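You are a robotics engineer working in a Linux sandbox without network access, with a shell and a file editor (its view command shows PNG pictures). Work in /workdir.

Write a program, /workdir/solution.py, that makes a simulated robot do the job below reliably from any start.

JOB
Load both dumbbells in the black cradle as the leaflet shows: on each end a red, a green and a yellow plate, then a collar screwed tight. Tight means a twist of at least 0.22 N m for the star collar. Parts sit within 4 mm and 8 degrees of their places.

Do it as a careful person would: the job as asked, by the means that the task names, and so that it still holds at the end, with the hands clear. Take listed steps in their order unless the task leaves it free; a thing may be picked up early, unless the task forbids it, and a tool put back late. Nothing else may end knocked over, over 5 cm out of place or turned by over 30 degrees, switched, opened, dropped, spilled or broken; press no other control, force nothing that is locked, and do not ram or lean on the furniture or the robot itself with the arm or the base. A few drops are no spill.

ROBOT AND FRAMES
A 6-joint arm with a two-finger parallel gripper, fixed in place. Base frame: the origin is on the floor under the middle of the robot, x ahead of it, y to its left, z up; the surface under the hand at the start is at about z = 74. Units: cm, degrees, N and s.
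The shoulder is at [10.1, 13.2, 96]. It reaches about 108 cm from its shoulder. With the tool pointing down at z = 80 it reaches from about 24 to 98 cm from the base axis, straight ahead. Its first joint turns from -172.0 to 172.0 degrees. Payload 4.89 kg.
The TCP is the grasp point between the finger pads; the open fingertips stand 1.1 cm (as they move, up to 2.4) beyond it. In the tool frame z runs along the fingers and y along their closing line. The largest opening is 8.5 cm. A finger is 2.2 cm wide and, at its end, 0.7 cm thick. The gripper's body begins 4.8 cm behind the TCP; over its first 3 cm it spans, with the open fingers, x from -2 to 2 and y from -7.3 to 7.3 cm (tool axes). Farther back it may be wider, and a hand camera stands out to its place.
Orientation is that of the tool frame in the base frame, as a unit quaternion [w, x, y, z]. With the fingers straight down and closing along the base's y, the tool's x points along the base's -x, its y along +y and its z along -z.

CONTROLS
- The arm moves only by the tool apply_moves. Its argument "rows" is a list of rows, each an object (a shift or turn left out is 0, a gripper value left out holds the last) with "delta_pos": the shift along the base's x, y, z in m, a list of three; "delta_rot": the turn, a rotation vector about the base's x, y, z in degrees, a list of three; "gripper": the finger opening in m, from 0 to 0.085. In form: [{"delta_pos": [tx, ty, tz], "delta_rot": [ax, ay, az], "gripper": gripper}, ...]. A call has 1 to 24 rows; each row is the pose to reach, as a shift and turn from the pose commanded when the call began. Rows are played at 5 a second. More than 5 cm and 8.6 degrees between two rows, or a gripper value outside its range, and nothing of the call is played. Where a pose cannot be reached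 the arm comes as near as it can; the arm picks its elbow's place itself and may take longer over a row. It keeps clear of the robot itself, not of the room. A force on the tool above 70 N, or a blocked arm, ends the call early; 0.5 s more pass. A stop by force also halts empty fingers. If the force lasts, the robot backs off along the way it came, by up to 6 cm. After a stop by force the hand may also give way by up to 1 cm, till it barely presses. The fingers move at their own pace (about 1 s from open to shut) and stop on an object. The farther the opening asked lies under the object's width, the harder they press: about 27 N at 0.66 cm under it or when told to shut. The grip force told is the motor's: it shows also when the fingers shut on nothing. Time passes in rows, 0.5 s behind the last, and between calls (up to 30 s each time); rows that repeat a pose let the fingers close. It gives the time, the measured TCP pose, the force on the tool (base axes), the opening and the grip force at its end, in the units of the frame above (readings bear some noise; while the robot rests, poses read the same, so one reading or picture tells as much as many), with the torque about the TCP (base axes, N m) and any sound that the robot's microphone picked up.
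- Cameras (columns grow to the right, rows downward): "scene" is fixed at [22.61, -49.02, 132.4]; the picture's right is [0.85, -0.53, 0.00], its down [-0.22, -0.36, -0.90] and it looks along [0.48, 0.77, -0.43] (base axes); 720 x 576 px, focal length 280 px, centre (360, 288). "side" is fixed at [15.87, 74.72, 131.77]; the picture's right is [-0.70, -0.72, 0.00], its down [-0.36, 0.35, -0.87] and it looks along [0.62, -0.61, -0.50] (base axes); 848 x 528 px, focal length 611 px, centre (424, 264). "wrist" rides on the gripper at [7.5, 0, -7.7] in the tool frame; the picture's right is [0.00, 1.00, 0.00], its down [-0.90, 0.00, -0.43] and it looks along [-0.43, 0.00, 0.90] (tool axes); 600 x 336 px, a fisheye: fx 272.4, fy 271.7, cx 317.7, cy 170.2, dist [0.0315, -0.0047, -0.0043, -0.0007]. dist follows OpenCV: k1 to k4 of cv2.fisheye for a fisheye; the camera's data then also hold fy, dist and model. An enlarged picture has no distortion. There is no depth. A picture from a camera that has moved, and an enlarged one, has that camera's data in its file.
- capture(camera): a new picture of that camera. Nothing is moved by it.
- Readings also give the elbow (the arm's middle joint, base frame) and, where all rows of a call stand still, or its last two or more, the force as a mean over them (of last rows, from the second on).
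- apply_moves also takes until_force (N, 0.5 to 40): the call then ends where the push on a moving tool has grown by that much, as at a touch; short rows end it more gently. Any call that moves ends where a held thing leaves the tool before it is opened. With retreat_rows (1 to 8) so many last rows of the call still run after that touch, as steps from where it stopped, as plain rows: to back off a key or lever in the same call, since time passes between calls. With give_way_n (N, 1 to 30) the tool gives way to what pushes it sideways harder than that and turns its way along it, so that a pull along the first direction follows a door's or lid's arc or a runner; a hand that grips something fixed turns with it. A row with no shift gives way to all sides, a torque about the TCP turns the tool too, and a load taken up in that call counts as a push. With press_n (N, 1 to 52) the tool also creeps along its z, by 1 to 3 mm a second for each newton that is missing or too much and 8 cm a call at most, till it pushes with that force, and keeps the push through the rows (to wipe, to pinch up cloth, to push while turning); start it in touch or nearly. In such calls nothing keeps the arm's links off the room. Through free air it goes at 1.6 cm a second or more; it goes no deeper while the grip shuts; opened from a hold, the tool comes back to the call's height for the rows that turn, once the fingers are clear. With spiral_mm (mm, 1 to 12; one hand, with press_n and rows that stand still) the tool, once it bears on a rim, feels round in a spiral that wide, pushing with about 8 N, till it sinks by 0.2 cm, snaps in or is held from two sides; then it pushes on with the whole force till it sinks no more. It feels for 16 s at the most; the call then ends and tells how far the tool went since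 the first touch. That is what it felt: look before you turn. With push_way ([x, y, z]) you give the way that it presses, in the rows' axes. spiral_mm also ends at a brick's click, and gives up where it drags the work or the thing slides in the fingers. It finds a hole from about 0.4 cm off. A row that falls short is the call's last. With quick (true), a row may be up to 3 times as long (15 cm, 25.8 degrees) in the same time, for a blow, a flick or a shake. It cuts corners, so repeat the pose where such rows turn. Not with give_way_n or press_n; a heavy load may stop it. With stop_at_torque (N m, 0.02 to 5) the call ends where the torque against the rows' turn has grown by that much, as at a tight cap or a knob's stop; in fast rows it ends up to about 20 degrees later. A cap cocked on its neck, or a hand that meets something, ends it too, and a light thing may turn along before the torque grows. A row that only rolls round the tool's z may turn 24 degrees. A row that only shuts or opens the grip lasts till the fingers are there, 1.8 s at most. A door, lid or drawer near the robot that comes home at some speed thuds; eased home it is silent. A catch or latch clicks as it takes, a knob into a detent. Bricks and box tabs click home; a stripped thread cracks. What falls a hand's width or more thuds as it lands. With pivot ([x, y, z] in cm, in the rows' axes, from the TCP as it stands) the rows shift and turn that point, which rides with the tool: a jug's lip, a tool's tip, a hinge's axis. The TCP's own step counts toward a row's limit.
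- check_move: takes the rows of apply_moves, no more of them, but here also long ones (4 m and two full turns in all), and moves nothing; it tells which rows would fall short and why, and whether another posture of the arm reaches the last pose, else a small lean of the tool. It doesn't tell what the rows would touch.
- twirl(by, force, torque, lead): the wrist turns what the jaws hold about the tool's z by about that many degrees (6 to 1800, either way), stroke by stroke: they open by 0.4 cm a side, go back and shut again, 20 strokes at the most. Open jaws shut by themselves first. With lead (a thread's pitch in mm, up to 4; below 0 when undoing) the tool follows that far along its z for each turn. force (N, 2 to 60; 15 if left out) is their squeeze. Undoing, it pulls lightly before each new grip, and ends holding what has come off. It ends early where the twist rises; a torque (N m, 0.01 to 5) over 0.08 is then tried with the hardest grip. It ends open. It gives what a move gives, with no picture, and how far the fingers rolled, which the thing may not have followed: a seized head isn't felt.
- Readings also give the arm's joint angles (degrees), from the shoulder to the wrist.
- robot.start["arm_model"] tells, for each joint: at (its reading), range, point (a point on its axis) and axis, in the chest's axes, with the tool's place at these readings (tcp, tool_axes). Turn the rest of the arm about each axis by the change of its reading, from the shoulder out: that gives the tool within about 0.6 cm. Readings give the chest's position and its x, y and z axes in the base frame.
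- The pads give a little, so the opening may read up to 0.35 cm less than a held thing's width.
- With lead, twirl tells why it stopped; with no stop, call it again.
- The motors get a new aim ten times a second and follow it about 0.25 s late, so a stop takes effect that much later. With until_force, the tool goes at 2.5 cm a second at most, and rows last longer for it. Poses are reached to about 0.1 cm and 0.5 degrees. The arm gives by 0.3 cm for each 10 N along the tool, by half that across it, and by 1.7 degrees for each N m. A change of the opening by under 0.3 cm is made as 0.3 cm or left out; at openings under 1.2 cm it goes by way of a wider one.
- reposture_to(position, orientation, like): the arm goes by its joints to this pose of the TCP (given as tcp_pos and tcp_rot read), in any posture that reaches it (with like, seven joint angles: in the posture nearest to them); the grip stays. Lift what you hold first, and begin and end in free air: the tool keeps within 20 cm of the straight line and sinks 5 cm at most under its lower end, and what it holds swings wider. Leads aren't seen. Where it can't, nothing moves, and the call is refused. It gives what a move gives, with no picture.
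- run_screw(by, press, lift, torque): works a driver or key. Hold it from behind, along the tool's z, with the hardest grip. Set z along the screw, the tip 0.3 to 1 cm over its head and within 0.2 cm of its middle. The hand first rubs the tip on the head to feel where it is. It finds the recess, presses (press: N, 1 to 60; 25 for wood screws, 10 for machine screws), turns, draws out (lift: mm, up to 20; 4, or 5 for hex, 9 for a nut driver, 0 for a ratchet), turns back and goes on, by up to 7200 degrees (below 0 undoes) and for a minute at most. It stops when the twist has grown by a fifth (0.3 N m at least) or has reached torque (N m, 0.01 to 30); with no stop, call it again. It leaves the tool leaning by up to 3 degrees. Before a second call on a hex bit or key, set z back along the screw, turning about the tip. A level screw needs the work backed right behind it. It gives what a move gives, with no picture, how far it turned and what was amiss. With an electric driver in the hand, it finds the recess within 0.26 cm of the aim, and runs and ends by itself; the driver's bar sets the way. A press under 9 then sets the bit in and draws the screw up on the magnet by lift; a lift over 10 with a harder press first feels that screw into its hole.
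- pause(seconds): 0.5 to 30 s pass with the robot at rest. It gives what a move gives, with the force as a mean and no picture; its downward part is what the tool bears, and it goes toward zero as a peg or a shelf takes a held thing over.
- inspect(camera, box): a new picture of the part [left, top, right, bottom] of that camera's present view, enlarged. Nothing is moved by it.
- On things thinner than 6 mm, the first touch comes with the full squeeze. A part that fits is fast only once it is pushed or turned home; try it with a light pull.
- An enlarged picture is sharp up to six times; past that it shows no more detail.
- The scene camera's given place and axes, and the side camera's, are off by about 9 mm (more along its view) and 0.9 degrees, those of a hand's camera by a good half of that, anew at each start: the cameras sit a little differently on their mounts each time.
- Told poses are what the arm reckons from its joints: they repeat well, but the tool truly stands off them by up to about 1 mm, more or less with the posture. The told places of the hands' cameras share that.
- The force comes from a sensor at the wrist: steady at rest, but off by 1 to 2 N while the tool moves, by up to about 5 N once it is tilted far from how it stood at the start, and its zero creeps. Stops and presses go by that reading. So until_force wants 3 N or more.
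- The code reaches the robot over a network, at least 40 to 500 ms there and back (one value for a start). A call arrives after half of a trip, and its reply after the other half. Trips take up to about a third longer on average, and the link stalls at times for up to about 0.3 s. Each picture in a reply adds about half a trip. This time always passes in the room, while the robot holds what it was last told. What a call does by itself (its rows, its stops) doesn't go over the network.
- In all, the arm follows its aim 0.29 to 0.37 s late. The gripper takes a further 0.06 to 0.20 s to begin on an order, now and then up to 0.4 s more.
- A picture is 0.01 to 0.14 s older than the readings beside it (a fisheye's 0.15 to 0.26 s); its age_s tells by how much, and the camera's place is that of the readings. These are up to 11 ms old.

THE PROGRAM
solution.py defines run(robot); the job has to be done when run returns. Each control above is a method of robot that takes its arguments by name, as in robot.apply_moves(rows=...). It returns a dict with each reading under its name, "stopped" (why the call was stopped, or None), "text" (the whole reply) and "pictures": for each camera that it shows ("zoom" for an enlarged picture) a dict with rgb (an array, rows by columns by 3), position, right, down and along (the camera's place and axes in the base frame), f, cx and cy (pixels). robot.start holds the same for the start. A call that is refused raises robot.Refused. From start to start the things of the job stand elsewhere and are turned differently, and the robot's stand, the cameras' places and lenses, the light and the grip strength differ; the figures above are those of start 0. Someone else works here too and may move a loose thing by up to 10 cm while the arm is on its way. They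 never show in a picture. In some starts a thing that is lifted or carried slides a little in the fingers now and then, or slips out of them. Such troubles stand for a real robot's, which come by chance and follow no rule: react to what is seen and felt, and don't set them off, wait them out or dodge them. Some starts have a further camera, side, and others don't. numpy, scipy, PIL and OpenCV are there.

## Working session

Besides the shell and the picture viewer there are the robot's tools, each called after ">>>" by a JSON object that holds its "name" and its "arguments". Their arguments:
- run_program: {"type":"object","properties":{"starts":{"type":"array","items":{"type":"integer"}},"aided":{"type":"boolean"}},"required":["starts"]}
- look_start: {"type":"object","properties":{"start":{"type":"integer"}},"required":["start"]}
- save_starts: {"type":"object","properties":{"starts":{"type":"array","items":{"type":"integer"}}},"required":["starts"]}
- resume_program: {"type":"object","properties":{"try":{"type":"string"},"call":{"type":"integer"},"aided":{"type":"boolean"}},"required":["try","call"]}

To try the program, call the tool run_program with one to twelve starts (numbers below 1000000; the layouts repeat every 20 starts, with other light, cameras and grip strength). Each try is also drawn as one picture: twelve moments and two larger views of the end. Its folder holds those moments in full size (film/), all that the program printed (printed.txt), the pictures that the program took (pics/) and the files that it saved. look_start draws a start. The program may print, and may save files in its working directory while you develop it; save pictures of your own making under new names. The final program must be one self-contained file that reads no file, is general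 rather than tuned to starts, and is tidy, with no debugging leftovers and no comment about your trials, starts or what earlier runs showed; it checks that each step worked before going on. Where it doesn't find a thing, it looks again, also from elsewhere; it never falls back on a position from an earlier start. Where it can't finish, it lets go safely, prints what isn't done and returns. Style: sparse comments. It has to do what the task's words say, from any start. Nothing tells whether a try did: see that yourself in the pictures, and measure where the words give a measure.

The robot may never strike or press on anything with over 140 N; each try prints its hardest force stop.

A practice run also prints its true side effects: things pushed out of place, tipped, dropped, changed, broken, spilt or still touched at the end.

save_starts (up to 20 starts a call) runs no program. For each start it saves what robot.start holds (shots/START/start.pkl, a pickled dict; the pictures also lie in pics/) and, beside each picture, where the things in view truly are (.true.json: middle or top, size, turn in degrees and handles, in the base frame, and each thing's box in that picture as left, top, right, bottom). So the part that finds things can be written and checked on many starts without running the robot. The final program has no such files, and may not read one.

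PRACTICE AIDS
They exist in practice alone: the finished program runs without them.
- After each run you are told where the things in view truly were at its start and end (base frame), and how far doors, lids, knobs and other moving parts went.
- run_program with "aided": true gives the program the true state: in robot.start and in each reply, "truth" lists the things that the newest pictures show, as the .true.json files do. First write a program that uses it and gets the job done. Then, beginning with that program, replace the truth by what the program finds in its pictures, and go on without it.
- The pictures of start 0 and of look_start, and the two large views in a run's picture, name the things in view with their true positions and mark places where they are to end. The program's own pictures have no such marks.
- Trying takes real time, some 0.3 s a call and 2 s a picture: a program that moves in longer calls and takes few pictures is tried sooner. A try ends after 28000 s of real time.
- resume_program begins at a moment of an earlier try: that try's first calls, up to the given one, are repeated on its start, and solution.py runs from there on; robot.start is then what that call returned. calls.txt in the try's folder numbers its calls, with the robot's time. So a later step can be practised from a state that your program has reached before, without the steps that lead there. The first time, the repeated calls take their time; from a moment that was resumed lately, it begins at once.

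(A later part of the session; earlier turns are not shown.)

View /workdir/pics/w0.png

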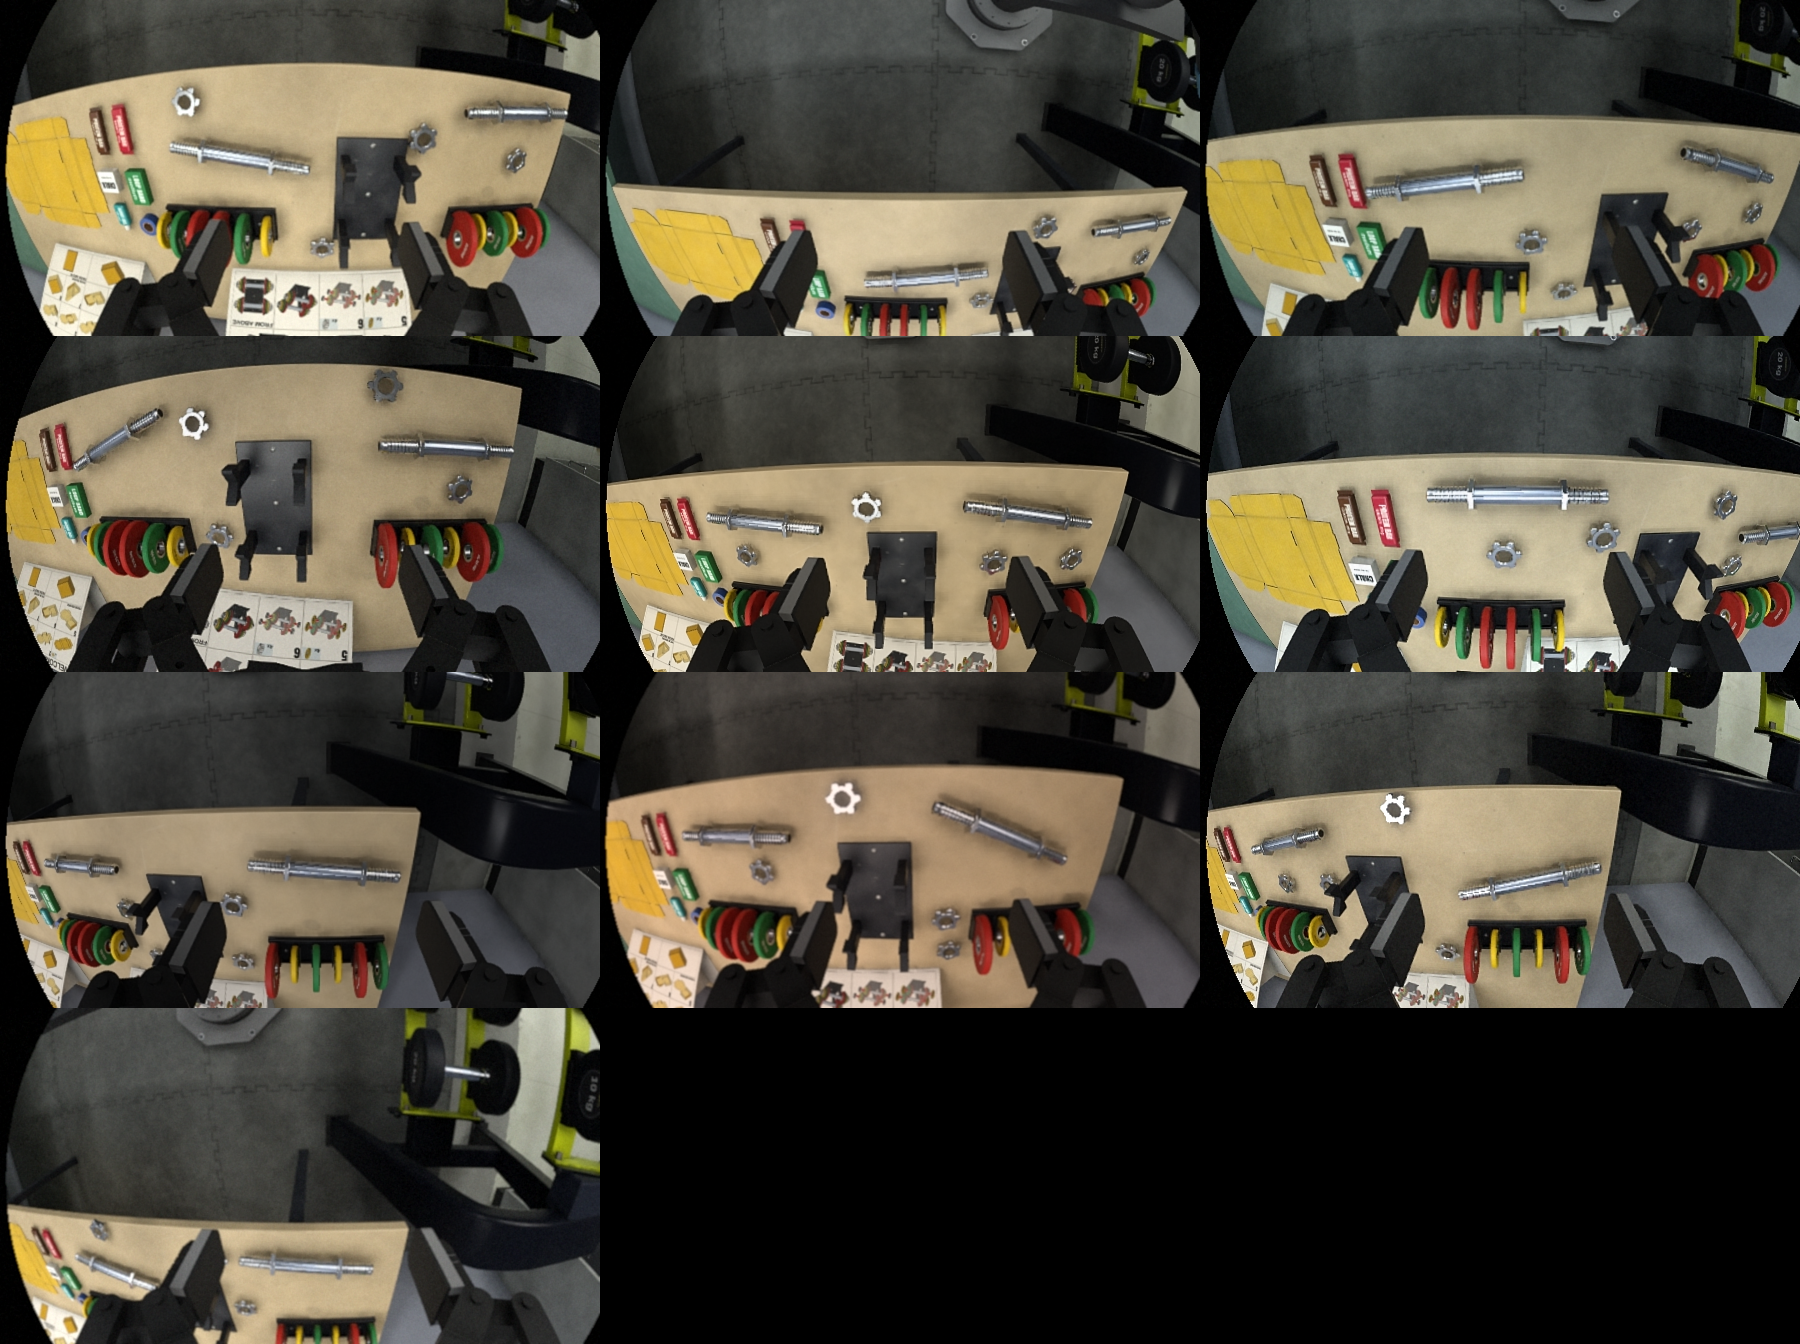

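View /workdir/pics/w1.png

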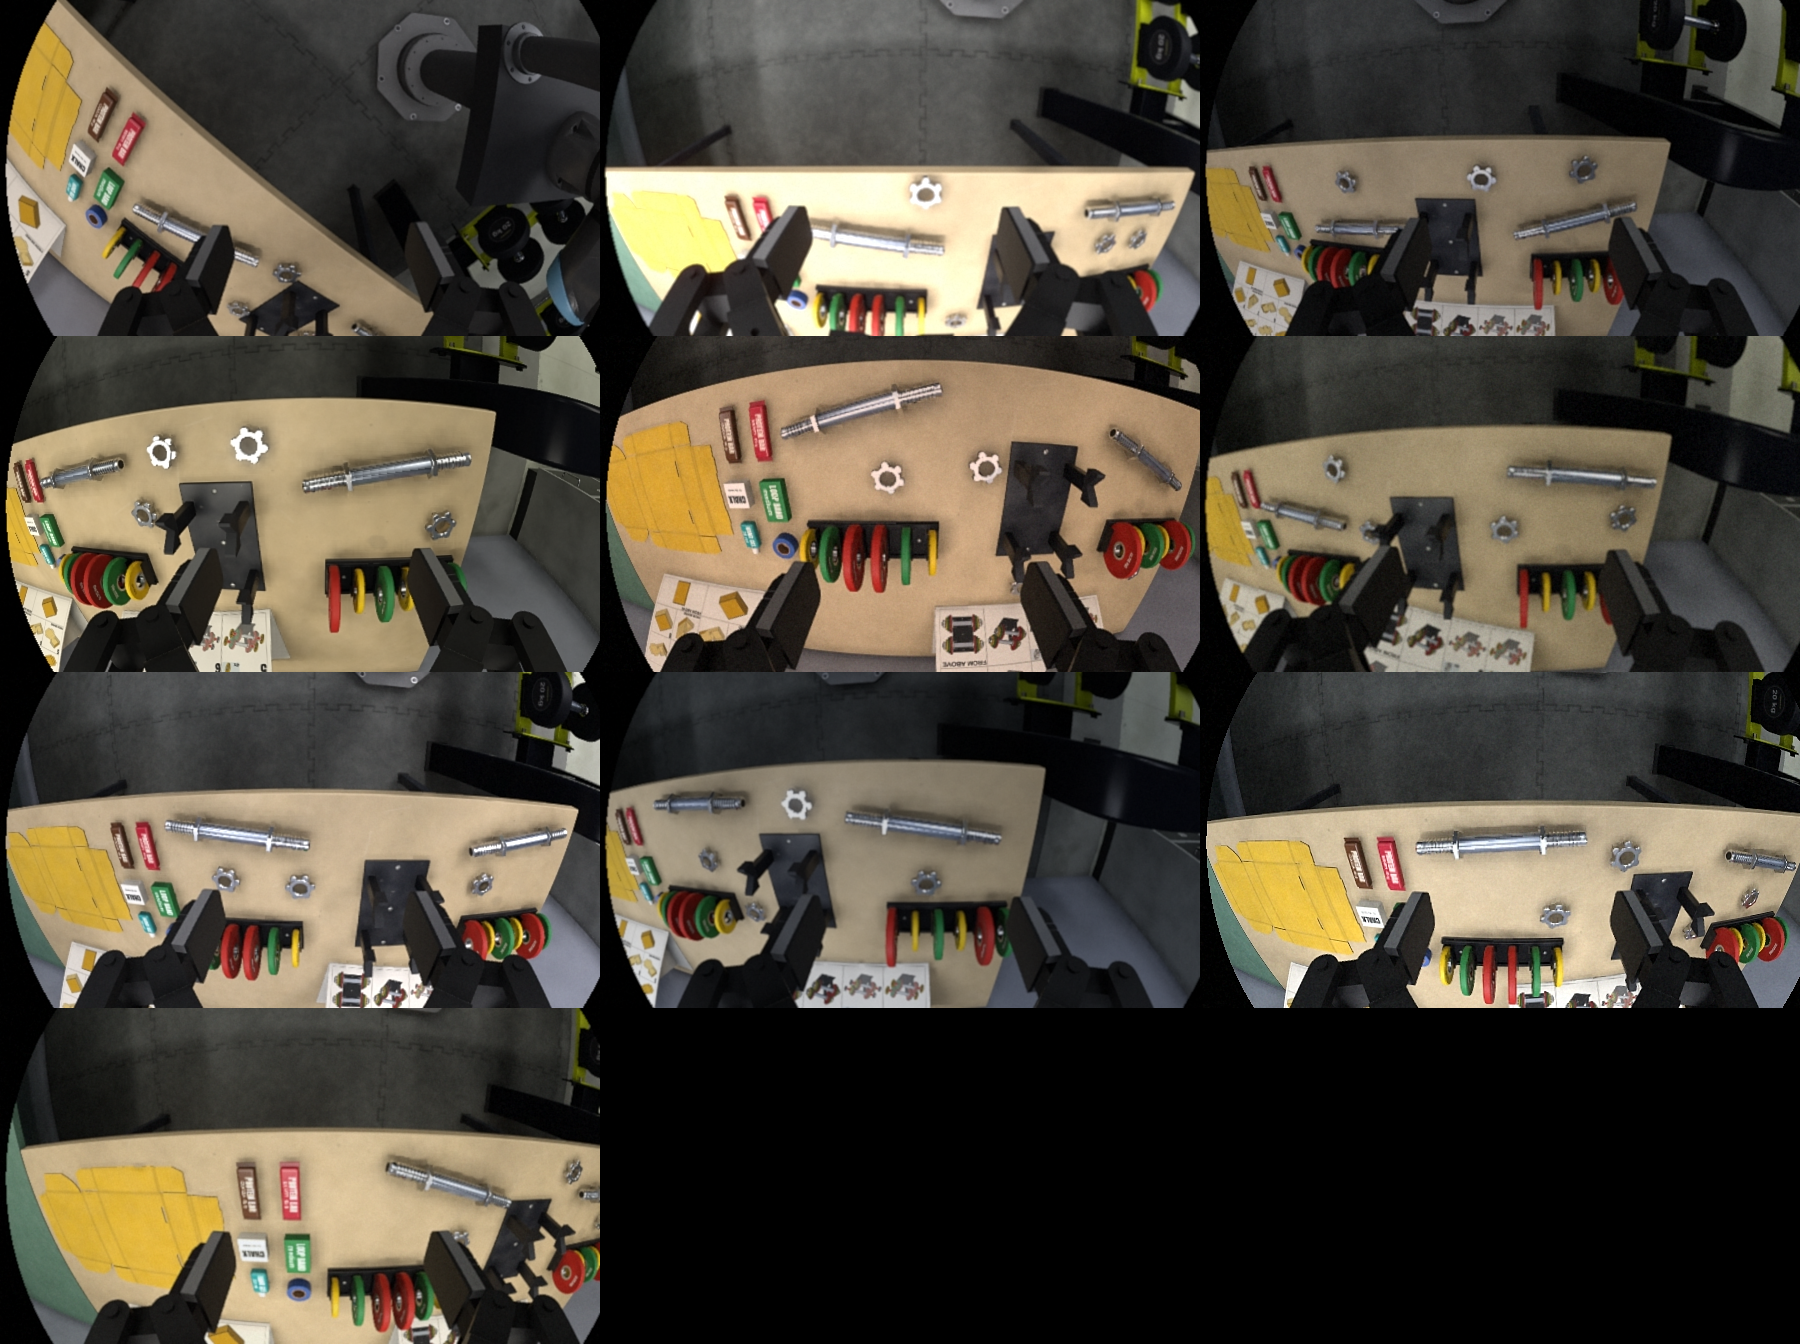

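```bash
cd /workdir; cat > summ.py <<'E'
import json,pickle,glob
for s in range(20):
    d=pickle.load(open(f'shots/{s}/start.pkl','rb'))
    th={}
    for f in glob.glob(f'shots/{s}/pics/*.true.json'):
        for t in json.load(open(f))['things']:
            th[(t['name'],tuple(t['centre']))]=t
    print('==',s,d['tcp_pos'],d['tcp_rot'],d['joint angles'],list(d['pictures']))
    print('   bars',[(t['centre'][:2],t['yaw']) for k,t in sorted(th.items()) if 'bar' in k[0]],'red',[t['centre'] for k,t in sorted(th.items()) if 'red' in k[0]][:1],'col',[(t['centre'][:2]) for k,t in sorted(th.items()) if 'collar' in k[0]], set(k[0] for k in th)-{'dumbbell bar','large red plate','medium green plate','small yellow plate','star collar'})
E
python3 summ.py
```

```text
== 0 [60.72, -2.84, 110.13] [0.0, 0.0, 1.0, 0.0] [-17.1, 5.6, 0.0, 90.2, 95.8, 90.0, -17.1] ['scene', 'wrist', 'side']
   bars [([60.5, 36.4], -173.0), ([70.7, -17.1], 81.0)] red [[86.5, -25.7, 80.3]] col [[67.2, 16.0], [92.3, -1.7]] set()
== 1 [32.24, -33.83, 107.85] [-0.001, -0.001, 1.0, -0.001] [-70.3, -11.0, 0.0, 109.3, 98.4, 90.2, -70.5] ['scene', 'wrist', 'side']
   bars [([57.3, 17.6], -177.0), ([68.3, -31.6], 100.0)] red [[81.5, -40.7, 80.3]] col [[56.3, -7.7], [76.9, 5.0]] set()
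== 2 [42.97, -28.38, 104.28] [0.001, 0.0, 1.0, -0.001] [-54.2, -4.5, 0.0, 109.1, 104.7, 90.0, -54.2] ['scene', 'wrist', 'side']
   bars [([51.6, 11.1], 170.0), ([54.5, -40.5], 98.0)] red [[76.5, -40.7, 80.3]] col [[66.1, 5.9], [80.8, -18.8]] set()
== 3 [55.84, 4.16, 109.84] [-0.001, 0.001, 1.0, 0.0] [-10.8, -1.0, 0.0, 97.5, 96.4, 90.0, -10.7] ['scene', 'wrist', 'side']
   bars [([55.4, -34.8], 113.0), ([57.7, 27.5], -177.0)] red [[76.5, -35.7, 80.3]] col [[65.7, 31.3], [76.0, -14.8]] set()
== 4 [49.97, 9.84, 108.46] [0.0, 0.0, 1.0, 0.0] [-4.6, -7.8, 0.0, 105.8, 98.0, 90.0, -4.6] ['scene', 'wrist', 'side']
   bars [([63.3, 30.7], 173.0), ([64.7, -20.4], 87.0)] red [[86.5, -25.7, 80.3]] col [[62.1, 1.2], [74.4, 24.9]] set()
== 5 [47.5, -25.38, 102.68] [-0.001, 0.0, 1.0, 0.001] [-47.5, -0.9, 0.0, 108.1, 107.1, 90.0, -47.4] ['scene', 'wrist', 'side']
   bars [([54.9, -25.4], 92.0), ([62.5, 31.8], -176.0)] red [[81.5, -30.7, 80.3]] col [[62.7, -11.4], [71.0, 20.9]] set()
== 6 [53.54, 30.61, 107.98] [0.001, -0.001, 1.0, 0.0] [19.1, 8.3, 0.0, 90.4, 98.7, 90.0, 19.0] ['scene', 'wrist', 'side']
   bars [([70.0, 31.8], 176.0), ([70.4, -23.9], 92.0)] red [[91.5, -30.7, 80.3]] col [[95.7, 13.4], [97.4, -9.9]] set()
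== 7 [56.39, -0.11, 107.14] [0.001, -0.001, 1.0, 0.0] [-15.5, 0.0, 0.0, 100.6, 100.7, 90.0, -15.6] ['scene', 'wrist', 'side']
   bars [([65.2, -35.7], 88.0), ([65.6, 14.2], 159.0)] red [[86.5, -40.7, 80.3]] col [[59.4, -12.2], [84.3, 4.9]] set()
== 8 [52.2, 20.46, 108.34] [0.0, 0.0, 1.0, 0.0] [8.5, -0.1, 0.0, 98.8, 98.7, 90.0, 8.5] ['scene', 'wrist', 'side']
   bars [([63.6, -30.7], 101.0), ([71.5, 22.5], -165.0)] red [[86.5, -40.7, 80.3]] col [[57.8, -0.3], [74.5, -21.0]] set()
== 9 [37.26, 35.02, 106.97] [0.001, 0.0, 1.0, 0.001] [31.6, -4.9, 0.0, 105.5, 100.7, 89.9, 31.6] ['scene', 'wrist', 'side']
   bars [([67.1, 33.1], 176.0), ([74.3, -16.3], 72.0)] red [[91.5, -25.7, 80.3]] col [[82.9, 18.3], [102.3, -3.9]] set()
== 10 [1.85, -46.35, 104.23] [-0.001, -0.002, 1.0, -0.002] [-111.8, -4.7, 0.0, 109.4, 105.0, 90.0, -112.0] ['scene', 'wrist', 'side']
   bars [([24.4, -69.7], 65.0), ([63.7, -29.7], 131.0)] red [[32.4, -82.9, 80.3]] col [[34.5, -52.9], [69.7, -58.4]] set()
== 11 [43.27, -23.91, 104.29] [0.0, 0.0, 1.0, -0.001] [-50.2, -7.8, 0.0, 112.0, 104.3, 90.1, -50.2] ['scene', 'wrist', 'side']
   bars [([62.2, 21.3], -178.0), ([67.3, -31.6], 83.0)] red [[86.5, -35.7, 80.3]] col [[71.7, 17.7], [94.2, -14.1]] set()
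== 12 [41.43, 21.92, 112.3] [0.001, -0.001, 1.0, 0.001] [13.0, -13.4, 0.0, 104.6, 91.4, 90.0, 12.9] ['scene', 'wrist', 'side']
   bars [([66.8, 34.0], -163.0), ([70.6, -15.8], 95.0)] red [[81.5, -25.7, 80.3]] col [[55.6, 34.5], [58.6, -15.4]] set()
== 13 [55.38, 8.71, 105.53] [0.0, 0.0, 1.0, 0.0] [-5.5, 0.1, 0.0, 102.8, 103.0, 90.0, -5.5] ['scene', 'wrist', 'side']
   bars [([59.1, -37.8], 96.0), ([60.2, 19.5], -168.0)] red [[81.5, -40.7, 80.3]] col [[56.5, -1.2], [56.7, -16.2]] set()
== 14 [56.09, -24.79, 110.38] [0.0, -0.001, 1.0, 0.0] [-40.2, 7.1, 0.0, 88.2, 95.3, 90.0, -40.3] ['scene', 'wrist', 'side']
   bars [([52.6, -34.2], 107.0), ([58.8, 21.9], 160.0)] red [[76.5, -35.7, 80.3]] col [[63.9, -29.9], [88.5, -2.2]] set()
== 15 [54.85, 19.79, 111.31] [0.001, 0.0, 1.0, 0.0] [7.3, 2.5, 0.0, 91.9, 94.5, 90.0, 7.3] ['scene', 'wrist', 'side']
   bars [([62.7, 31.5], 178.0), ([71.1, -28.9], 79.0)] red [[86.5, -30.7, 80.3]] col [[73.8, 17.8], [75.4, -10.2]] set()
== 16 [46.07, -28.48, 109.18] [0.0, 0.0, 1.0, 0.0] [-51.2, -2.2, 0.0, 99.6, 97.5, 90.0, -51.2] ['scene', 'wrist', 'side']
   bars [([56.7, -42.5], 85.0), ([57.4, 13.9], -168.0)] red [[81.5, -45.7, 80.3]] col [[68.1, -31.4], [84.5, -0.8]] set()
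== 17 [46.22, 25.9, 109.42] [0.0, -0.001, 1.0, -0.001] [16.6, -4.0, 0.0, 101.0, 97.0, 90.1, 16.4] ['scene', 'wrist', 'side']
   bars [([50.1, -18.5], 90.0), ([55.6, 27.3], 173.0)] red [[76.5, -30.7, 80.3]] col [[51.6, 5.3], [77.1, -11.1]] set()
== 18 [50.46, -24.75, 104.34] [0.001, 0.0, 1.0, 0.0] [-44.4, 1.5, 0.0, 103.2, 104.8, 90.0, -44.4] ['scene', 'wrist', 'side']
   bars [([60.3, -27.8], 96.0), ([65.1, 27.9], 173.0)] red [[86.5, -30.7, 80.3]] col [[75.8, -18.4], [83.0, 14.5]] set()
== 19 [51.5, -37.13, 106.07] [0.0, 0.0, 1.0, 0.0] [-52.4, 11.8, 0.0, 89.0, 100.8, 90.0, -52.4] ['scene', 'wrist', 'side']
   bars [([63.4, -14.5], 74.0), ([66.3, 35.6], 179.0)] red [[86.5, -25.7, 80.3]] col [[60.8, 17.5], [90.4, -5.8]] set()
```

>>> {"name": "look_start", "arguments": {"start": 10}}

```text
clock: 0.0
tcp_pos: [1.85, -46.35, 104.23]
tcp_rot: [-0.001, -0.002, 1.0, -0.002]
wrist_force: [0.0, 0.0, 0.0]
ft_torque: [0.0, 0.0, 0.0]
gripper_width: 8.53
grip_force: 0.0
joint angles: [-111.8, -4.7, 0.0, 109.4, 105.0, 90.0, -112.0]
elbow: [7.91, 3.02, 138.39]
chest position: [-0.0, -0.01, 96.0]
chest axes: [[1.0, 0.0004, 0.0], [-0.0004, 1.0, 0.0], [0.0, 0.0, 1.0]]
pictures: runs/002_start10/pics/000_scene.png, runs/002_start10/pics/000_wrist.png, runs/002_start10/pics/000_side.png
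```

View /workdir/runs/002_start10/pics/000_scene.png

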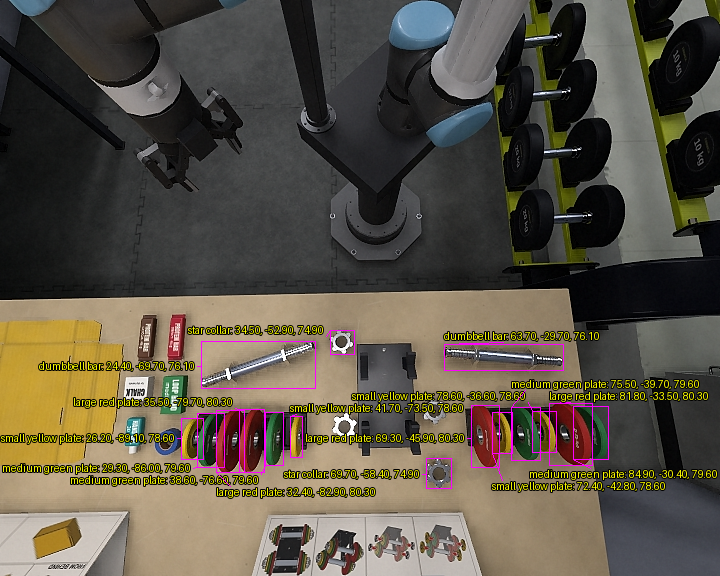

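View /workdir/shots/10/pics/000_side.png

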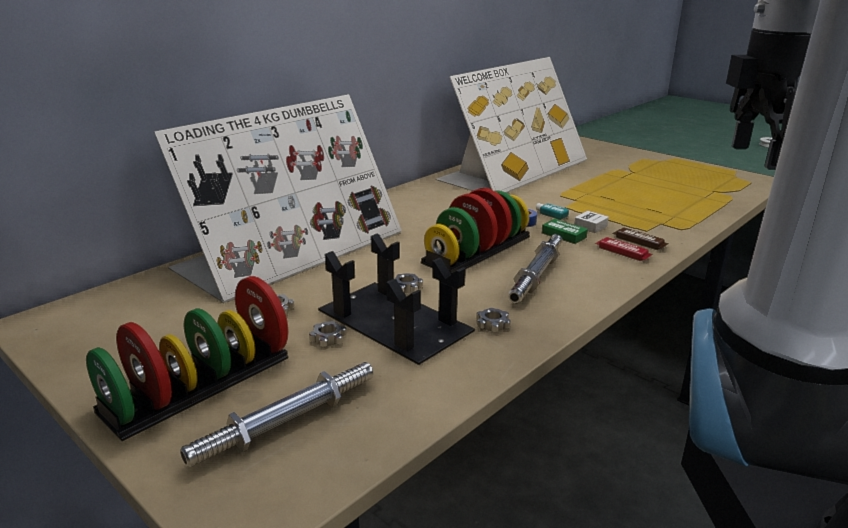

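```bash
cd /workdir; python3 -c "
import json,glob,pickle
th={}
for f in glob.glob('shots/10/pics/*.true.json'):
    for t in json.load(open(f))['things']: th[(t['name'],tuple(t['centre']))]=t
for k in sorted(th): print(k,th[k]['yaw'])
for s in range(20):
    d=pickle.load(open(f'shots/{s}/start.pkl','rb'))
    print(s,[(c,p['position'],p['along'].round(2)) for c,p in d['pictures'].items() if c!='wrist'])
"
```

```text
('dumbbell bar', (24.4, -69.7, 76.1)) 65.0
('dumbbell bar', (63.7, -29.7, 76.1)) 131.0
('large red plate', (32.4, -82.9, 80.3)) 0.0
('large red plate', (35.5, -79.7, 80.3)) 0.0
('large red plate', (69.3, -45.9, 80.3)) 0.0
('large red plate', (81.8, -33.5, 80.3)) 0.0
('medium green plate', (29.3, -86.0, 79.6)) 0.0
('medium green plate', (38.6, -76.6, 79.6)) 0.0
('medium green plate', (75.5, -39.7, 79.6)) 0.0
('medium green plate', (84.9, -30.4, 79.6)) 0.0
('small yellow plate', (26.2, -89.1, 78.6)) 0.0
('small yellow plate', (41.7, -73.5, 78.6)) 0.0
('small yellow plate', (72.4, -42.8, 78.6)) 0.0
('small yellow plate', (78.6, -36.6, 78.6)) 0.0
('star collar', (34.5, -52.9, 74.9)) -91.0
('star collar', (69.7, -58.4, 74.9)) -107.0
0 [('scene', array([ 22.61, -49.02, 132.4 ]), array([ 0.48,  0.77, -0.43])), ('side', array([ 15.87,  74.72, 131.77]), array([ 0.62, -0.61, -0.5 ]))]
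1 [('scene', array([ 40.22, -49.28, 147.91]), array([ 0.17,  0.56, -0.81])), ('side', array([ 21.38, -86.89, 118.91]), array([ 0.5 ,  0.81, -0.32]))]
2 [('scene', array([ 22.72,  49.32, 148.15]), array([ 0.56, -0.53, -0.63])), ('side', array([  3.06, -78.86, 125.43]), array([ 0.59,  0.69, -0.42]))]
3 [('scene', array([  5.97, -49.55, 132.25]), array([ 0.76,  0.35, -0.55])), ('side', array([ -4.6 ,  93.79, 143.15]), array([ 0.56, -0.7 , -0.45]))]
4 [('scene', array([ 22.47, -49.28, 148.  ]), array([ 0.37,  0.56, -0.74])), ('side', array([  5.01, -49.86, 127.3 ]), array([ 0.69,  0.59, -0.43]))]
5 [('scene', array([ 22.53,  49.26, 148.06]), array([ 0.42, -0.58, -0.7 ])), ('side', array([ 11.08, -70.86, 109.81]), array([ 0.61,  0.74, -0.28]))]
6 [('scene', array([  5.36,  49.38, 147.89]), array([ 0.29, -0.49, -0.82])), ('side', array([ 17.33,  68.34, 121.73]), array([ 0.68, -0.61, -0.41]))]
7 [('scene', array([ 40.63, -49.6 , 147.91]), array([ 0.49,  0.31, -0.81])), ('side', array([ 43.29, -92.65, 114.79]), array([ 0.35,  0.88, -0.33]))]
8 [('scene', array([ 40.66, -49.48, 147.98]), array([ 0.52,  0.4 , -0.75])), ('side', array([ 14.89,  54.49, 122.22]), array([ 0.68, -0.6 , -0.41]))]
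9 [('scene', array([ 22.73, -64.21, 148.26]), array([ 0.57,  0.62, -0.54])), ('side', array([  6.85, 110.57, 130.15]), array([ 0.59, -0.74, -0.33]))]
10 [('scene', array([ 39.83, -49.82, 147.7 ]), array([-0.13,  0.14, -0.98])), ('side', array([ 48.72,  36.2 , 128.32]), array([-0.02, -0.9 , -0.44]))]
11 [('scene', array([ 40.54,  49.3 , 148.02]), array([ 0.42, -0.55, -0.72])), ('side', array([ 16.73,  67.79, 119.5 ]), array([ 0.62, -0.7 , -0.36]))]
12 [('scene', array([ 40.63,  49.39, 132.02]), array([ 0.49, -0.48, -0.73])), ('side', array([ 24.47, -68.5 , 115.11]), array([ 0.53,  0.79, -0.3 ]))]
13 [('scene', array([  5.85, -49.24, 132.36]), array([ 0.67,  0.59, -0.46])), ('side', array([ 18.73, -83.79, 119.47]), array([ 0.53,  0.76, -0.38]))]
14 [('scene', array([  5.8 , -49.71, 148.  ]), array([ 0.63,  0.23, -0.74])), ('side', array([  6.17, -73.26, 118.01]), array([ 0.61,  0.69, -0.39]))]
15 [('scene', array([  5.67,  49.41, 148.03]), array([ 0.52, -0.46, -0.72])), ('side', array([  9.48, -59.95, 127.38]), array([ 0.63,  0.64, -0.43]))]
16 [('scene', array([  6.14,  49.53, 132.6 ]), array([ 0.89, -0.36, -0.27])), ('side', array([ -10.7 , -114.37,  112.83]), array([ 0.6 ,  0.78, -0.19]))]
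17 [('scene', array([  5.58,  49.37, 132.  ]), array([ 0.46, -0.49, -0.74])), ('side', array([  8.82, -67.34, 121.55]), array([ 0.59,  0.71, -0.38]))]
18 [('scene', array([  5.72,  49.49, 148.02]), array([ 0.56, -0.4 , -0.72])), ('side', array([ 16.54,  70.43, 128.73]), array([ 0.62, -0.65, -0.44]))]
19 [('scene', array([ 22.75,  49.3 , 132.18]), array([ 0.58, -0.55, -0.6 ])), ('side', array([ 31.29,  85.47, 120.18]), array([ 0.53, -0.76, -0.38]))]
```

```bash
mkdir -p /workdir/dev && cd /workdir/dev && cat > base0.py <<'E'
import numpy as np, cv2, pickle, time
from scipy.spatial.transform import Rotation as Rot, Slerp

def quat_R(q):
    return Rot.from_quat([q[1], q[2], q[3], q[0]]).as_matrix()
def R_quat(R):
    x, y, z, w = Rot.from_matrix(R).as_quat()
    return [w, x, y, z]
def rot(axis, deg):
    a = np.asarray(axis, float)
    return Rot.from_rotvec(a / np.linalg.norm(a) * np.radians(deg)).as_matrix()
X, Y, Z = np.eye(3)
DOWN = np.diag([-1.0, 1.0, -1.0])

class Arm:
    def __init__(s, robot):
        s.robot = robot
        s.last = robot.start
        s.p = np.array(s.last['tcp_pos'], float)
        s.R = quat_R(s.last['tcp_rot'])
        s.shots = []
    def sync(s):
        s.p = np.array(s.last['tcp_pos'], float); s.R = quat_R(s.last['tcp_rot'])
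    def rows(s, poses, grip=None):
        out = []
        for p, R in poses:
            r = {'delta_pos': [float(v) for v in (p - s.p) / 100], 'delta_rot': [float(v) for v in Rot.from_matrix(R @ s.R.T).as_rotvec(degrees=True)]}
            if grip is not None: r['gripper'] = grip / 100
            out.append(r)
        return out
    def go(s, p=None, R=None, grip=None, step=4.0, astep=7.0, hold=0, **kw):
        p = s.p if p is None else np.array(p, float); R = s.R if R is None else R
        rv = Rot.from_matrix(R @ s.R.T).as_rotvec()
        n = max(1, int(np.ceil(max(np.linalg.norm(p - s.p) / step, np.degrees(np.linalg.norm(rv)) / astep))))
        poses = [(s.p + (p - s.p) * k / n, Rot.from_rotvec(rv * k / n).as_matrix() @ s.R) for k in range(1, n + 1)]
        poses += [poses[-1]] * hold
        return s.play(poses, grip, **kw)
    def play(s, poses, grip=None, **kw):
        for i in range(0, len(poses), 24):
            ch = poses[i:i + 24]
            s.last = s.robot.apply_moves(rows=s.rows(ch, grip), **kw)
            if s.last['stopped'] or kw.get('press_n') or kw.get('give_way_n'):
                s.sync()
                if s.last['stopped']: break
            else:
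                s.p, s.R = ch[-1]
        return s.last
    def show(s, tag=''):
        r = s.last
        e = np.array(r['tcp_pos']) - s.p
        print(tag, 't=%.1f' % r['clock'], 'pos', r['tcp_pos'], 'err', e.round(2), 'rerr', Rot.from_matrix(quat_R(r['tcp_rot']) @ s.R.T).as_rotvec(degrees=True).round(1), 'F', r['wrist_force'], 'T', r['ft_torque'], 'w', r['gripper_width'], 'gf', r['grip_force'], 'stop', r['stopped'], flush=True)
    def keep(s, r, name=''):
        s.shots.append(dict(r, name=name))
        pickle.dump(s.shots, open('shots.pkl', 'wb'))
        return r
E
cat > ex1.py <<'E'
def run(robot):
    a = Arm(robot)
    t0=time.time()
    r = robot.inspect(camera='side', box=[255, 70, 465, 260]); print(r['text']); print({k:v for k,v in r['pictures']['zoom'].items() if k!='rgb'}, r['pictures']['zoom']['rgb'].shape)
    a.keep(r,'leaf')
    r = robot.inspect(camera='side', box=[370, 190, 530, 330]); a.keep(r,'cradle')
    r = a.go([76, 7, 100], DOWN); print(r['text'], list(r), list(r['pictures'])); a.show()
    r = robot.capture(camera='wrist'); print(r['text']); a.keep(r,'top')
    r = robot.inspect(camera='wrist', box=[218, 40, 418, 240]); print(r['text']); print({k:v for k,v in r['pictures']['zoom'].items() if k!='rgb'}, r['pictures']['zoom']['rgb'].shape); a.keep(r,'topz')
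    r = robot.inspect(camera='wrist', box=[100, 0, 540, 300]); print({k:v for k,v in r['pictures']['zoom'].items() if k!='rgb'}, r['pictures']['zoom']['rgb'].shape); a.keep(r,'topz2')
    a.go([78, 7, 98], rot(Y,-40)@DOWN); a.show()
    r = robot.inspect(camera='wrist', box=[150, 20, 480, 280]); a.keep(r,'leaf2')
    a.go([80, -10, 95], DOWN); a.show()
    a.go([80, -10, 92], rot(X,40)@rot(Z,90)@DOWN); a.show()
    r = robot.inspect(camera='wrist', box=[150, 0, 480, 260]); a.keep(r,'cradle2')
    a.go([70, -17, 95], DOWN); a.show()
    a.go([70, -17, 84], DOWN); a.show()
    r = robot.inspect(camera='wrist', box=[100, 0, 540, 260]); a.keep(r,'bar')
    a.go([67, 16, 95], DOWN); a.show()
    a.go([67, 16, 90], DOWN); a.show()
    r = robot.inspect(camera='wrist', box=[250, 30, 390, 170]); a.keep(r,'collar')
    r = robot.inspect(camera='side', box=[170, 230, 370, 400]); a.keep(r,'rack')
    r = robot.inspect(camera='side', box=[290, 310, 490, 490]); a.keep(r,'bar2')
    print(robot.check_move(rows=a.rows([(np.array([86,22,83.]), rot(X,-90)@DOWN)]))['text'])
    print(robot.check_move(rows=a.rows([(np.array([86,-8,83.]), rot(X,90)@DOWN)])))
    print(time.time()-t0)
E
cat base0.py ex1.py > ../solution.py
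```

```text
(no output)
```

>>> {"name": "run_program", "arguments": {"starts": [0], "aided": true}}

```text
start 0: the program ran to its end; ended at 25 s after 21 calls; force stops 0; side effects: none; picture: runs/003_start0/film.png
truly, at the start (base frame, cm): dumbbell bar middle [60.5, 36.4, 76.1], turned -173.0 degrees; large red plate middle [86.5, 44.1, 80.3], turned 0.0 degrees; medium green plate middle [86.5, 48.5, 79.6], turned 0.0 degrees; small yellow plate middle [86.5, 39.7, 78.6], turned 0.0 degrees; large red plate middle [86.5, 26.5, 80.3], turned 0.0 degrees; medium green plate middle [86.5, 35.3, 79.6], turned 0.0 degrees; small yellow plate middle [86.5, 30.9, 78.6], turned 0.0 degrees; dumbbell bar middle [70.7, -17.1, 76.1], turned 81.0 degrees; large red plate middle [86.5, -21.3, 80.3], turned 0.0 degrees; medium green plate middle [86.5, -16.9, 79.6], turned 0.0 degrees; small yellow plate middle [86.5, -12.5, 78.6], turned 0.0 degrees; large red plate middle [86.5, -25.7, 80.3], turned 0.0 degrees; medium green plate middle [86.5, -30.1, 79.6], turned 0.0 degrees; small yellow plate middle [86.5, -34.5, 78.6], turned 0.0 degrees; star collar middle [92.3, -1.7, 74.9], turned 178.0 degrees; star collar middle [67.2, 16.0, 74.9], turned 65.0 degrees
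truly, at the end (base frame, cm): dumbbell bar middle [60.5, 36.4, 76.1], turned -173.0 degrees; large red plate middle [86.5, 44.1, 80.3], turned 0.0 degrees; medium green plate middle [86.5, 48.5, 79.6], turned 0.0 degrees; small yellow plate middle [86.5, 39.7, 78.6], turned 0.0 degrees; large red plate middle [86.5, 26.5, 80.3], turned 0.0 degrees; medium green plate middle [86.5, 35.3, 79.6], turned 0.0 degrees; small yellow plate middle [86.5, 30.9, 78.6], turned 0.0 degrees; dumbbell bar middle [70.7, -17.1, 76.1], turned 81.0 degrees; large red plate middle [86.5, -21.3, 80.3], turned 0.0 degrees; medium green plate middle [86.5, -16.9, 79.6], turned 0.0 degrees; small yellow plate middle [86.5, -12.5, 78.6], turned 0.0 degrees; large red plate middle [86.5, -25.7, 80.3], turned 0.0 degrees; medium green plate middle [86.5, -30.1, 79.6], turned 0.0 degrees; small yellow plate middle [86.5, -34.5, 78.6], turned 0.0 degrees; star collar middle [92.3, -1.7, 74.9], turned 178.0 degrees; star collar middle [67.2, 16.0, 74.9], turned 65.0 degrees
', 'would fall short': 'row 1 (row 1: joint 3 at its end (1 is at the shoulder); short by 1.9 cm and 5.0 degrees; no clear posture reaches the last pose from here; it does with the tool turned by [21.0, 0.0, -21.0] degrees about the base axes)', 'truth': [{'name': 'dumbbell bar', 'centre': [60.5, 36.4, 76.1], 'size': [4.2, 4.8, 26.2], 'yaw': -173.0, 'tilt': 90, 'foot_top_z': [74.0, 78.2]}, {'name': 'large red plate', 'centre': [86.5, 44.1, 80.3], 'size': [11.5, 11.5, 1.4], 'yaw': 0.0, 'tilt': 90, 'foot_top_z': [74.6, 86.1]}, {'name': 'medium green plate', 'centre': [86.5, 48.5, 79.6], 'size': [9.9, 9.9, 1.3], 'yaw': 0.0, 'tilt': 90, 'foot_top_z': [74.6, 84.5]}, {'name': 'small yellow plate', 'centre': [86.5, 39.7, 78.6], 'size':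 [7.9, 7.9, 1.1], 'yaw': 0.0, 'tilt': 90, 'foot_top_z': [74.6, 82.5]}, {'name': 'large red plate', 'centre': [86.5, 26.5, 80.3], 'size': [11.5, 11.5, 1.4], 'yaw': 0.0, 'tilt': 90, 'foot_top_z': [74.6, 86.1]}, {'name': 'medium green plate', 'centre': [86.5, 35.3, 79.6], 'size': [9.9, 9.9, 1.3], 'yaw': 0.0, 'tilt': 90, 'foot_top_z': [74.6, 84.5]}, {'name': 'small yellow plate', 'centre': [86.5, 30.9, 78.6], 'size': [7.9, 7.9, 1.1], 'yaw': 0.0, 'tilt': 90, 'foot_top_z': [74.6, 82.5]}, {'name': 'dumbbell bar', 'centre': [70.7, -17.1, 76.1], 'size': [4.2, 4.8, 26.2], 'yaw': 81.0, 'tilt': 90, 'foot_top_z': [74.0, 78.2]}, {'name': 'large red plate', 'centre': [86.5, -21.3, 80.3], 'size': [11.5, 11.5, 1.4], 'yaw': 0.0, 'tilt': 90, 'foot_top_z': [74.6, 86.1]}, {'name': 'medium green plate', 'centre': [86.5, -16.9, 79.6], 'size': [9.9, 9.9, 1.3], 'yaw': 0.0, 'tilt': 90, 'foot_top_z': [74.6, 84.5]}, {'name': 'small yellow plate', 'centre': [86.5, -12.5, 78.6], 'size': [7.9, 7.9, 1.1], 'yaw': 0.0, 'tilt': 90, 'foot_top_z': [74.6, 82.5]}, {'name': 'large red plate', 'centre': [86.5, -25.7, 80.3], 'size': [11.5, 11.5, 1.4], 'yaw': 0.0, 'tilt': 90, 'foot_top_z': [74.6, 86.1]}, {'name': 'medium green plate', 'centre': [86.5, -30.1, 79.6], 'size': [9.9, 9.9, 1.3], 'yaw': 0.0, 'tilt': 90, 'foot_top_z': [74.6, 84.5]}, {'name': 'small yellow plate', 'centre': [86.5, -34.5, 78.6], 'size': [7.9, 7.9, 1.1], 'yaw': 0.0, 'tilt': 90, 'foot_top_z': [74.6, 82.5]}, {'name': 'star collar', 'centre': [92.3, -1.7, 74.9], 'size': [5.8, 5.1, 1.8], 'yaw': 178.0, 'tilt': 0, 'foot_top_z': [74.0, 75.8]}, {'name': 'star collar', 'centre': [67.2, 16.0, 74.9], 'size': [5.8, 5.1, 1.8], 'yaw': 65.0, 'tilt': 0, 'foot_top_z': [74.0, 75.8]}], 'pictures': {}}
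23.577298879623413
```

```bash
cd /workdir/runs/003_start0; ls . pics film; cut -c1-420 printed.txt | head -120; cat calls.txt | cut -c1-200
```

```text
.:
calls.txt
film
film.png
pics
printed.txt
shots.pkl
solution.py

film:
00_0s.png
01_0s.png
02_6s.png
03_6s.png
04_13s.png
05_13s.png
06_19s.png
07_19s.png
08_24s.png
09_24s.png
10_25s.png
11_25s.png

pics:
000_scene.json
000_scene.png
000_side.json
000_side.png
000_wrist.json
000_wrist.png
001_zoom.json
001_zoom.png
002_zoom.json
002_zoom.png
004_wrist.json
004_wrist.png
005_zoom.json
005_zoom.png
006_zoom.json
006_zoom.png
009_zoom.json
009_zoom.png
013_zoom.json
013_zoom.png
017_zoom.json
017_zoom.png
020_zoom.json
020_zoom.png
021_zoom.json
021_zoom.png
023_zoom.json
023_zoom.png
2.78 times; it has an f, cx and cy of its own
{'position': array([ 15.87,  74.72, 131.77]), 'right': array([-0.699 , -0.7151,  0.    ]), 'down': array([-0.3573,  0.3493, -0.8662]), 'along': array([ 0.6194, -0.6055, -0.4996]), 'f': 1698.7, 'cx': 601.9, 'cy': 539.1, 'age_s': 0.049} (528, 848, 3)
clock: 3.1
tcp_pos: [76.0, 7.01, 99.96]
tcp_rot: [-0.001, 0.0, 1.0, 0.0]
wrist_force: [-0.3, 0.1, -0.2]
ft_torque: [-0.01, -0.04, 0.0]
gripper_width: 8.53
grip_force: 0.1
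joint angles: [-5.3, 29.4, 0.0, 73.6, 103.0, 90.0, -5.2]
elbow: [26.91, -1.2, 133.0]
joints allow a turn about the tool's z of: [180.0, -170.0]
chest position: [0.0, -0.01, 96.01]
chest axes: [[1.0, 0.0001, 0.0], [-0.0001, 1.0, 0.0], [0.0, 0.0, 1.0]] ['stopped', 'text', 'clock', 'tcp_pos', 'tcp_rot', 'wrist_force', 'ft_torque', 'gripper_width', 'grip_force', 'joint angles', 'elbow', "joints allow a turn about the tool's z of", 'chest position', 'chest axes', 'truth', 'pictures'] []
 t=3.1 pos [76.0, 7.01, 99.96] err [ 0.    0.01 -0.04] rerr [0.  0.1 0. ] F [-0.3, 0.1, -0.2] T [-0.01, -0.04, 0.0] w 8.53 gf 0.1 stop None
taken
2.66 times; it has an f, cx and cy of its own
{'position': array([ 68.53,   7.09, 107.76]), 'right': array([ 1.6e-03,  1.0e+00, -1.0e-04]), 'down': array([ 0.902 , -0.0014,  0.4318]), 'along': array([ 4.318e-01, -8.000e-04, -9.020e-01]), 'f': 725.1, 'cx': 299.0, 'cy': 396.5, 'age_s': 0.222} (600, 600, 3)
{'position': array([ 68.52,   7.09, 107.76]), 'right': array([ 1.6e-03,  1.0e+00, -2.0e-04]), 'down': array([ 0.902 , -0.0014,  0.4317]), 'along': array([ 4.317e-01, -9.000e-04, -9.020e-01]), 'f': 243.6, 'cx': 294.3, 'cy': 335.1, 'age_s': 0.231} (600, 600, 3)
 t=6.5 pos [78.02, 7.03, 97.99] err [ 0.02  0.03 -0.01] rerr [ 0.3  0.  -0. ] F [0.1, 1.0, 0.3] T [-0.18, 0.04, -0.13] w 8.53 gf 0.1 stop None
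 t=9.2 pos [79.95, -10.02, 94.98] err [-0.05 -0.02 -0.02] rerr [0.  0.2 0.1] F [-0.2, 0.3, -0.2] T [-0.05, -0.04, -0.01] w 8.53 gf 0.1 stop None
 t=13.0 pos [80.0, -9.99, 92.03] err [0.   0.01 0.03] rerr [ 0. -0. -0.] F [-1.1, -0.5, 0.3] T [-0.02, -0.15, -0.1] w 8.53 gf 0.0 stop None
 t=17.2 pos [69.97, -17.02, 95.02] err [-0.03 -0.02  0.02] rerr [-0.1  0.1  0.1] F [0.0, 0.2, -0.2] T [-0.02, 0.01, -0.02] w 8.53 gf 0.0 stop None
 t=18.7 pos [69.96, -17.0, 84.0] err [-0.04  0.    0.  ] rerr [-0.1  0.1  0.1] F [0.1, 0.0, 0.2] T [-0.01, 0.0, 0.02] w 8.53 gf 0.0 stop None
 t=21.8 pos [67.03, 16.07, 95.08] err [0.03 0.07 0.08] rerr [-0.2  0.   0.1] F [-0.5, 0.2, 0.1] T [-0.02, -0.07, 0.01] w 8.53 gf 0.1 stop None
 t=23.2 pos [67.01, 16.01, 89.98] err [ 0.01  0.01 -0.02] rerr [-0.1  0.1  0.1] F [-0.2, -0.6, -0.1] T [0.06, -0.04, 0.01] w 8.53 gf 0.1 stop None
would fall short: row 1 (row 1: the arm would meet the robot's body; short by 5.3 cm and 22.0 degrees; no clear posture reaches the last pose from here; it does with the tool turned by [21.0, 0.0, 21.0] degrees about the base axes)
{'stopped': None, 'text': 'would fall short: row 1 (row 1: joint 3 at its end (1 is at the shoulder); short by 1.9 cm and 5.0 degrees; no clear posture reaches the last pose from here; it does with the tool turned by [21.0, 0.0, -21.0] degrees about the base axes)', 'would fall short': 'row 1 (row 1: joint 3 at its end (1 is at the shoulder); short by 1.9 cm and 5.0 degrees; no clear posture reaches the last pose fro
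23.577298879623413
1 0.2 s inspect
2 0.7 s inspect
3 3.1 s apply_moves
4 3.4 s capture
5 3.8 s inspect
6 4.2 s inspect
7 6.5 s apply_moves
8 6.8 s inspect
9 9.2 s apply_moves
10 13.0 s apply_moves
11 13.3 s inspect
12 17.2 s apply_moves
13 18.7 s apply_moves
14 19.0 s inspect
15 21.8 s apply_moves
16 23.2 s apply_moves
17 23.4 s inspect
18 23.9 s inspect
19 24.5 s inspect
20 24.9 s check_move
21 25.2 s check_move
```

View /workdir/runs/003_start0/pics/001_zoom.png

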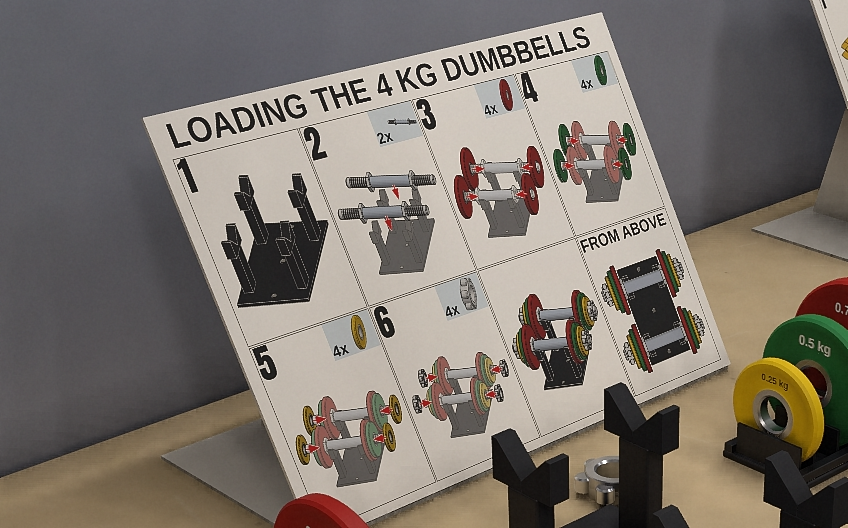

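View /workdir/runs/003_start0/pics/002_zoom.png

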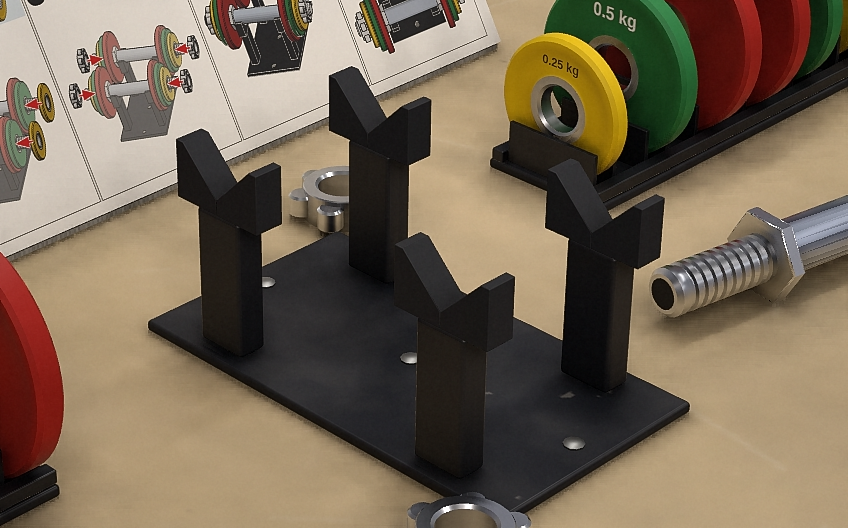

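```bash
cd /workdir; cat > dev/mont.py <<'E'
import sys
from PIL import Image
def mont(out, files, cols=3, scale=1.0):
    ims=[Image.open(f).convert('RGB') if isinstance(f,str) else Image.fromarray(f) for f in files]
    ims=[i.resize((int(i.width*scale),int(i.height*scale)),Image.LANCZOS) if scale!=1 else i for i in ims]
    w=max(i.width for i in ims); h=max(i.height for i in ims)
    cols=min(cols,len(ims))
    W=Image.new('RGB',(w*cols,h*((len(ims)+cols-1)//cols)))
    for k,i in enumerate(ims): W.paste(i,((k%cols)*w,(k//cols)*h))
    W.save(out)
if __name__=='__main__':
    mont(sys.argv[1], sys.argv[4:], int(sys.argv[2]), float(sys.argv[3]))
E
P=runs/003_start0/pics; python3 dev/mont.py pics/m.png 3 1 $P/005_zoom.png $P/006_zoom.png $P/009_zoom.png $P/013_zoom.png $P/017_zoom.png $P/020_zoom.png;  python3 dev/mont.py pics/m2.png 2 1 $P/021_zoom.png $P/023_zoom.png
```

```text
(no output)
```

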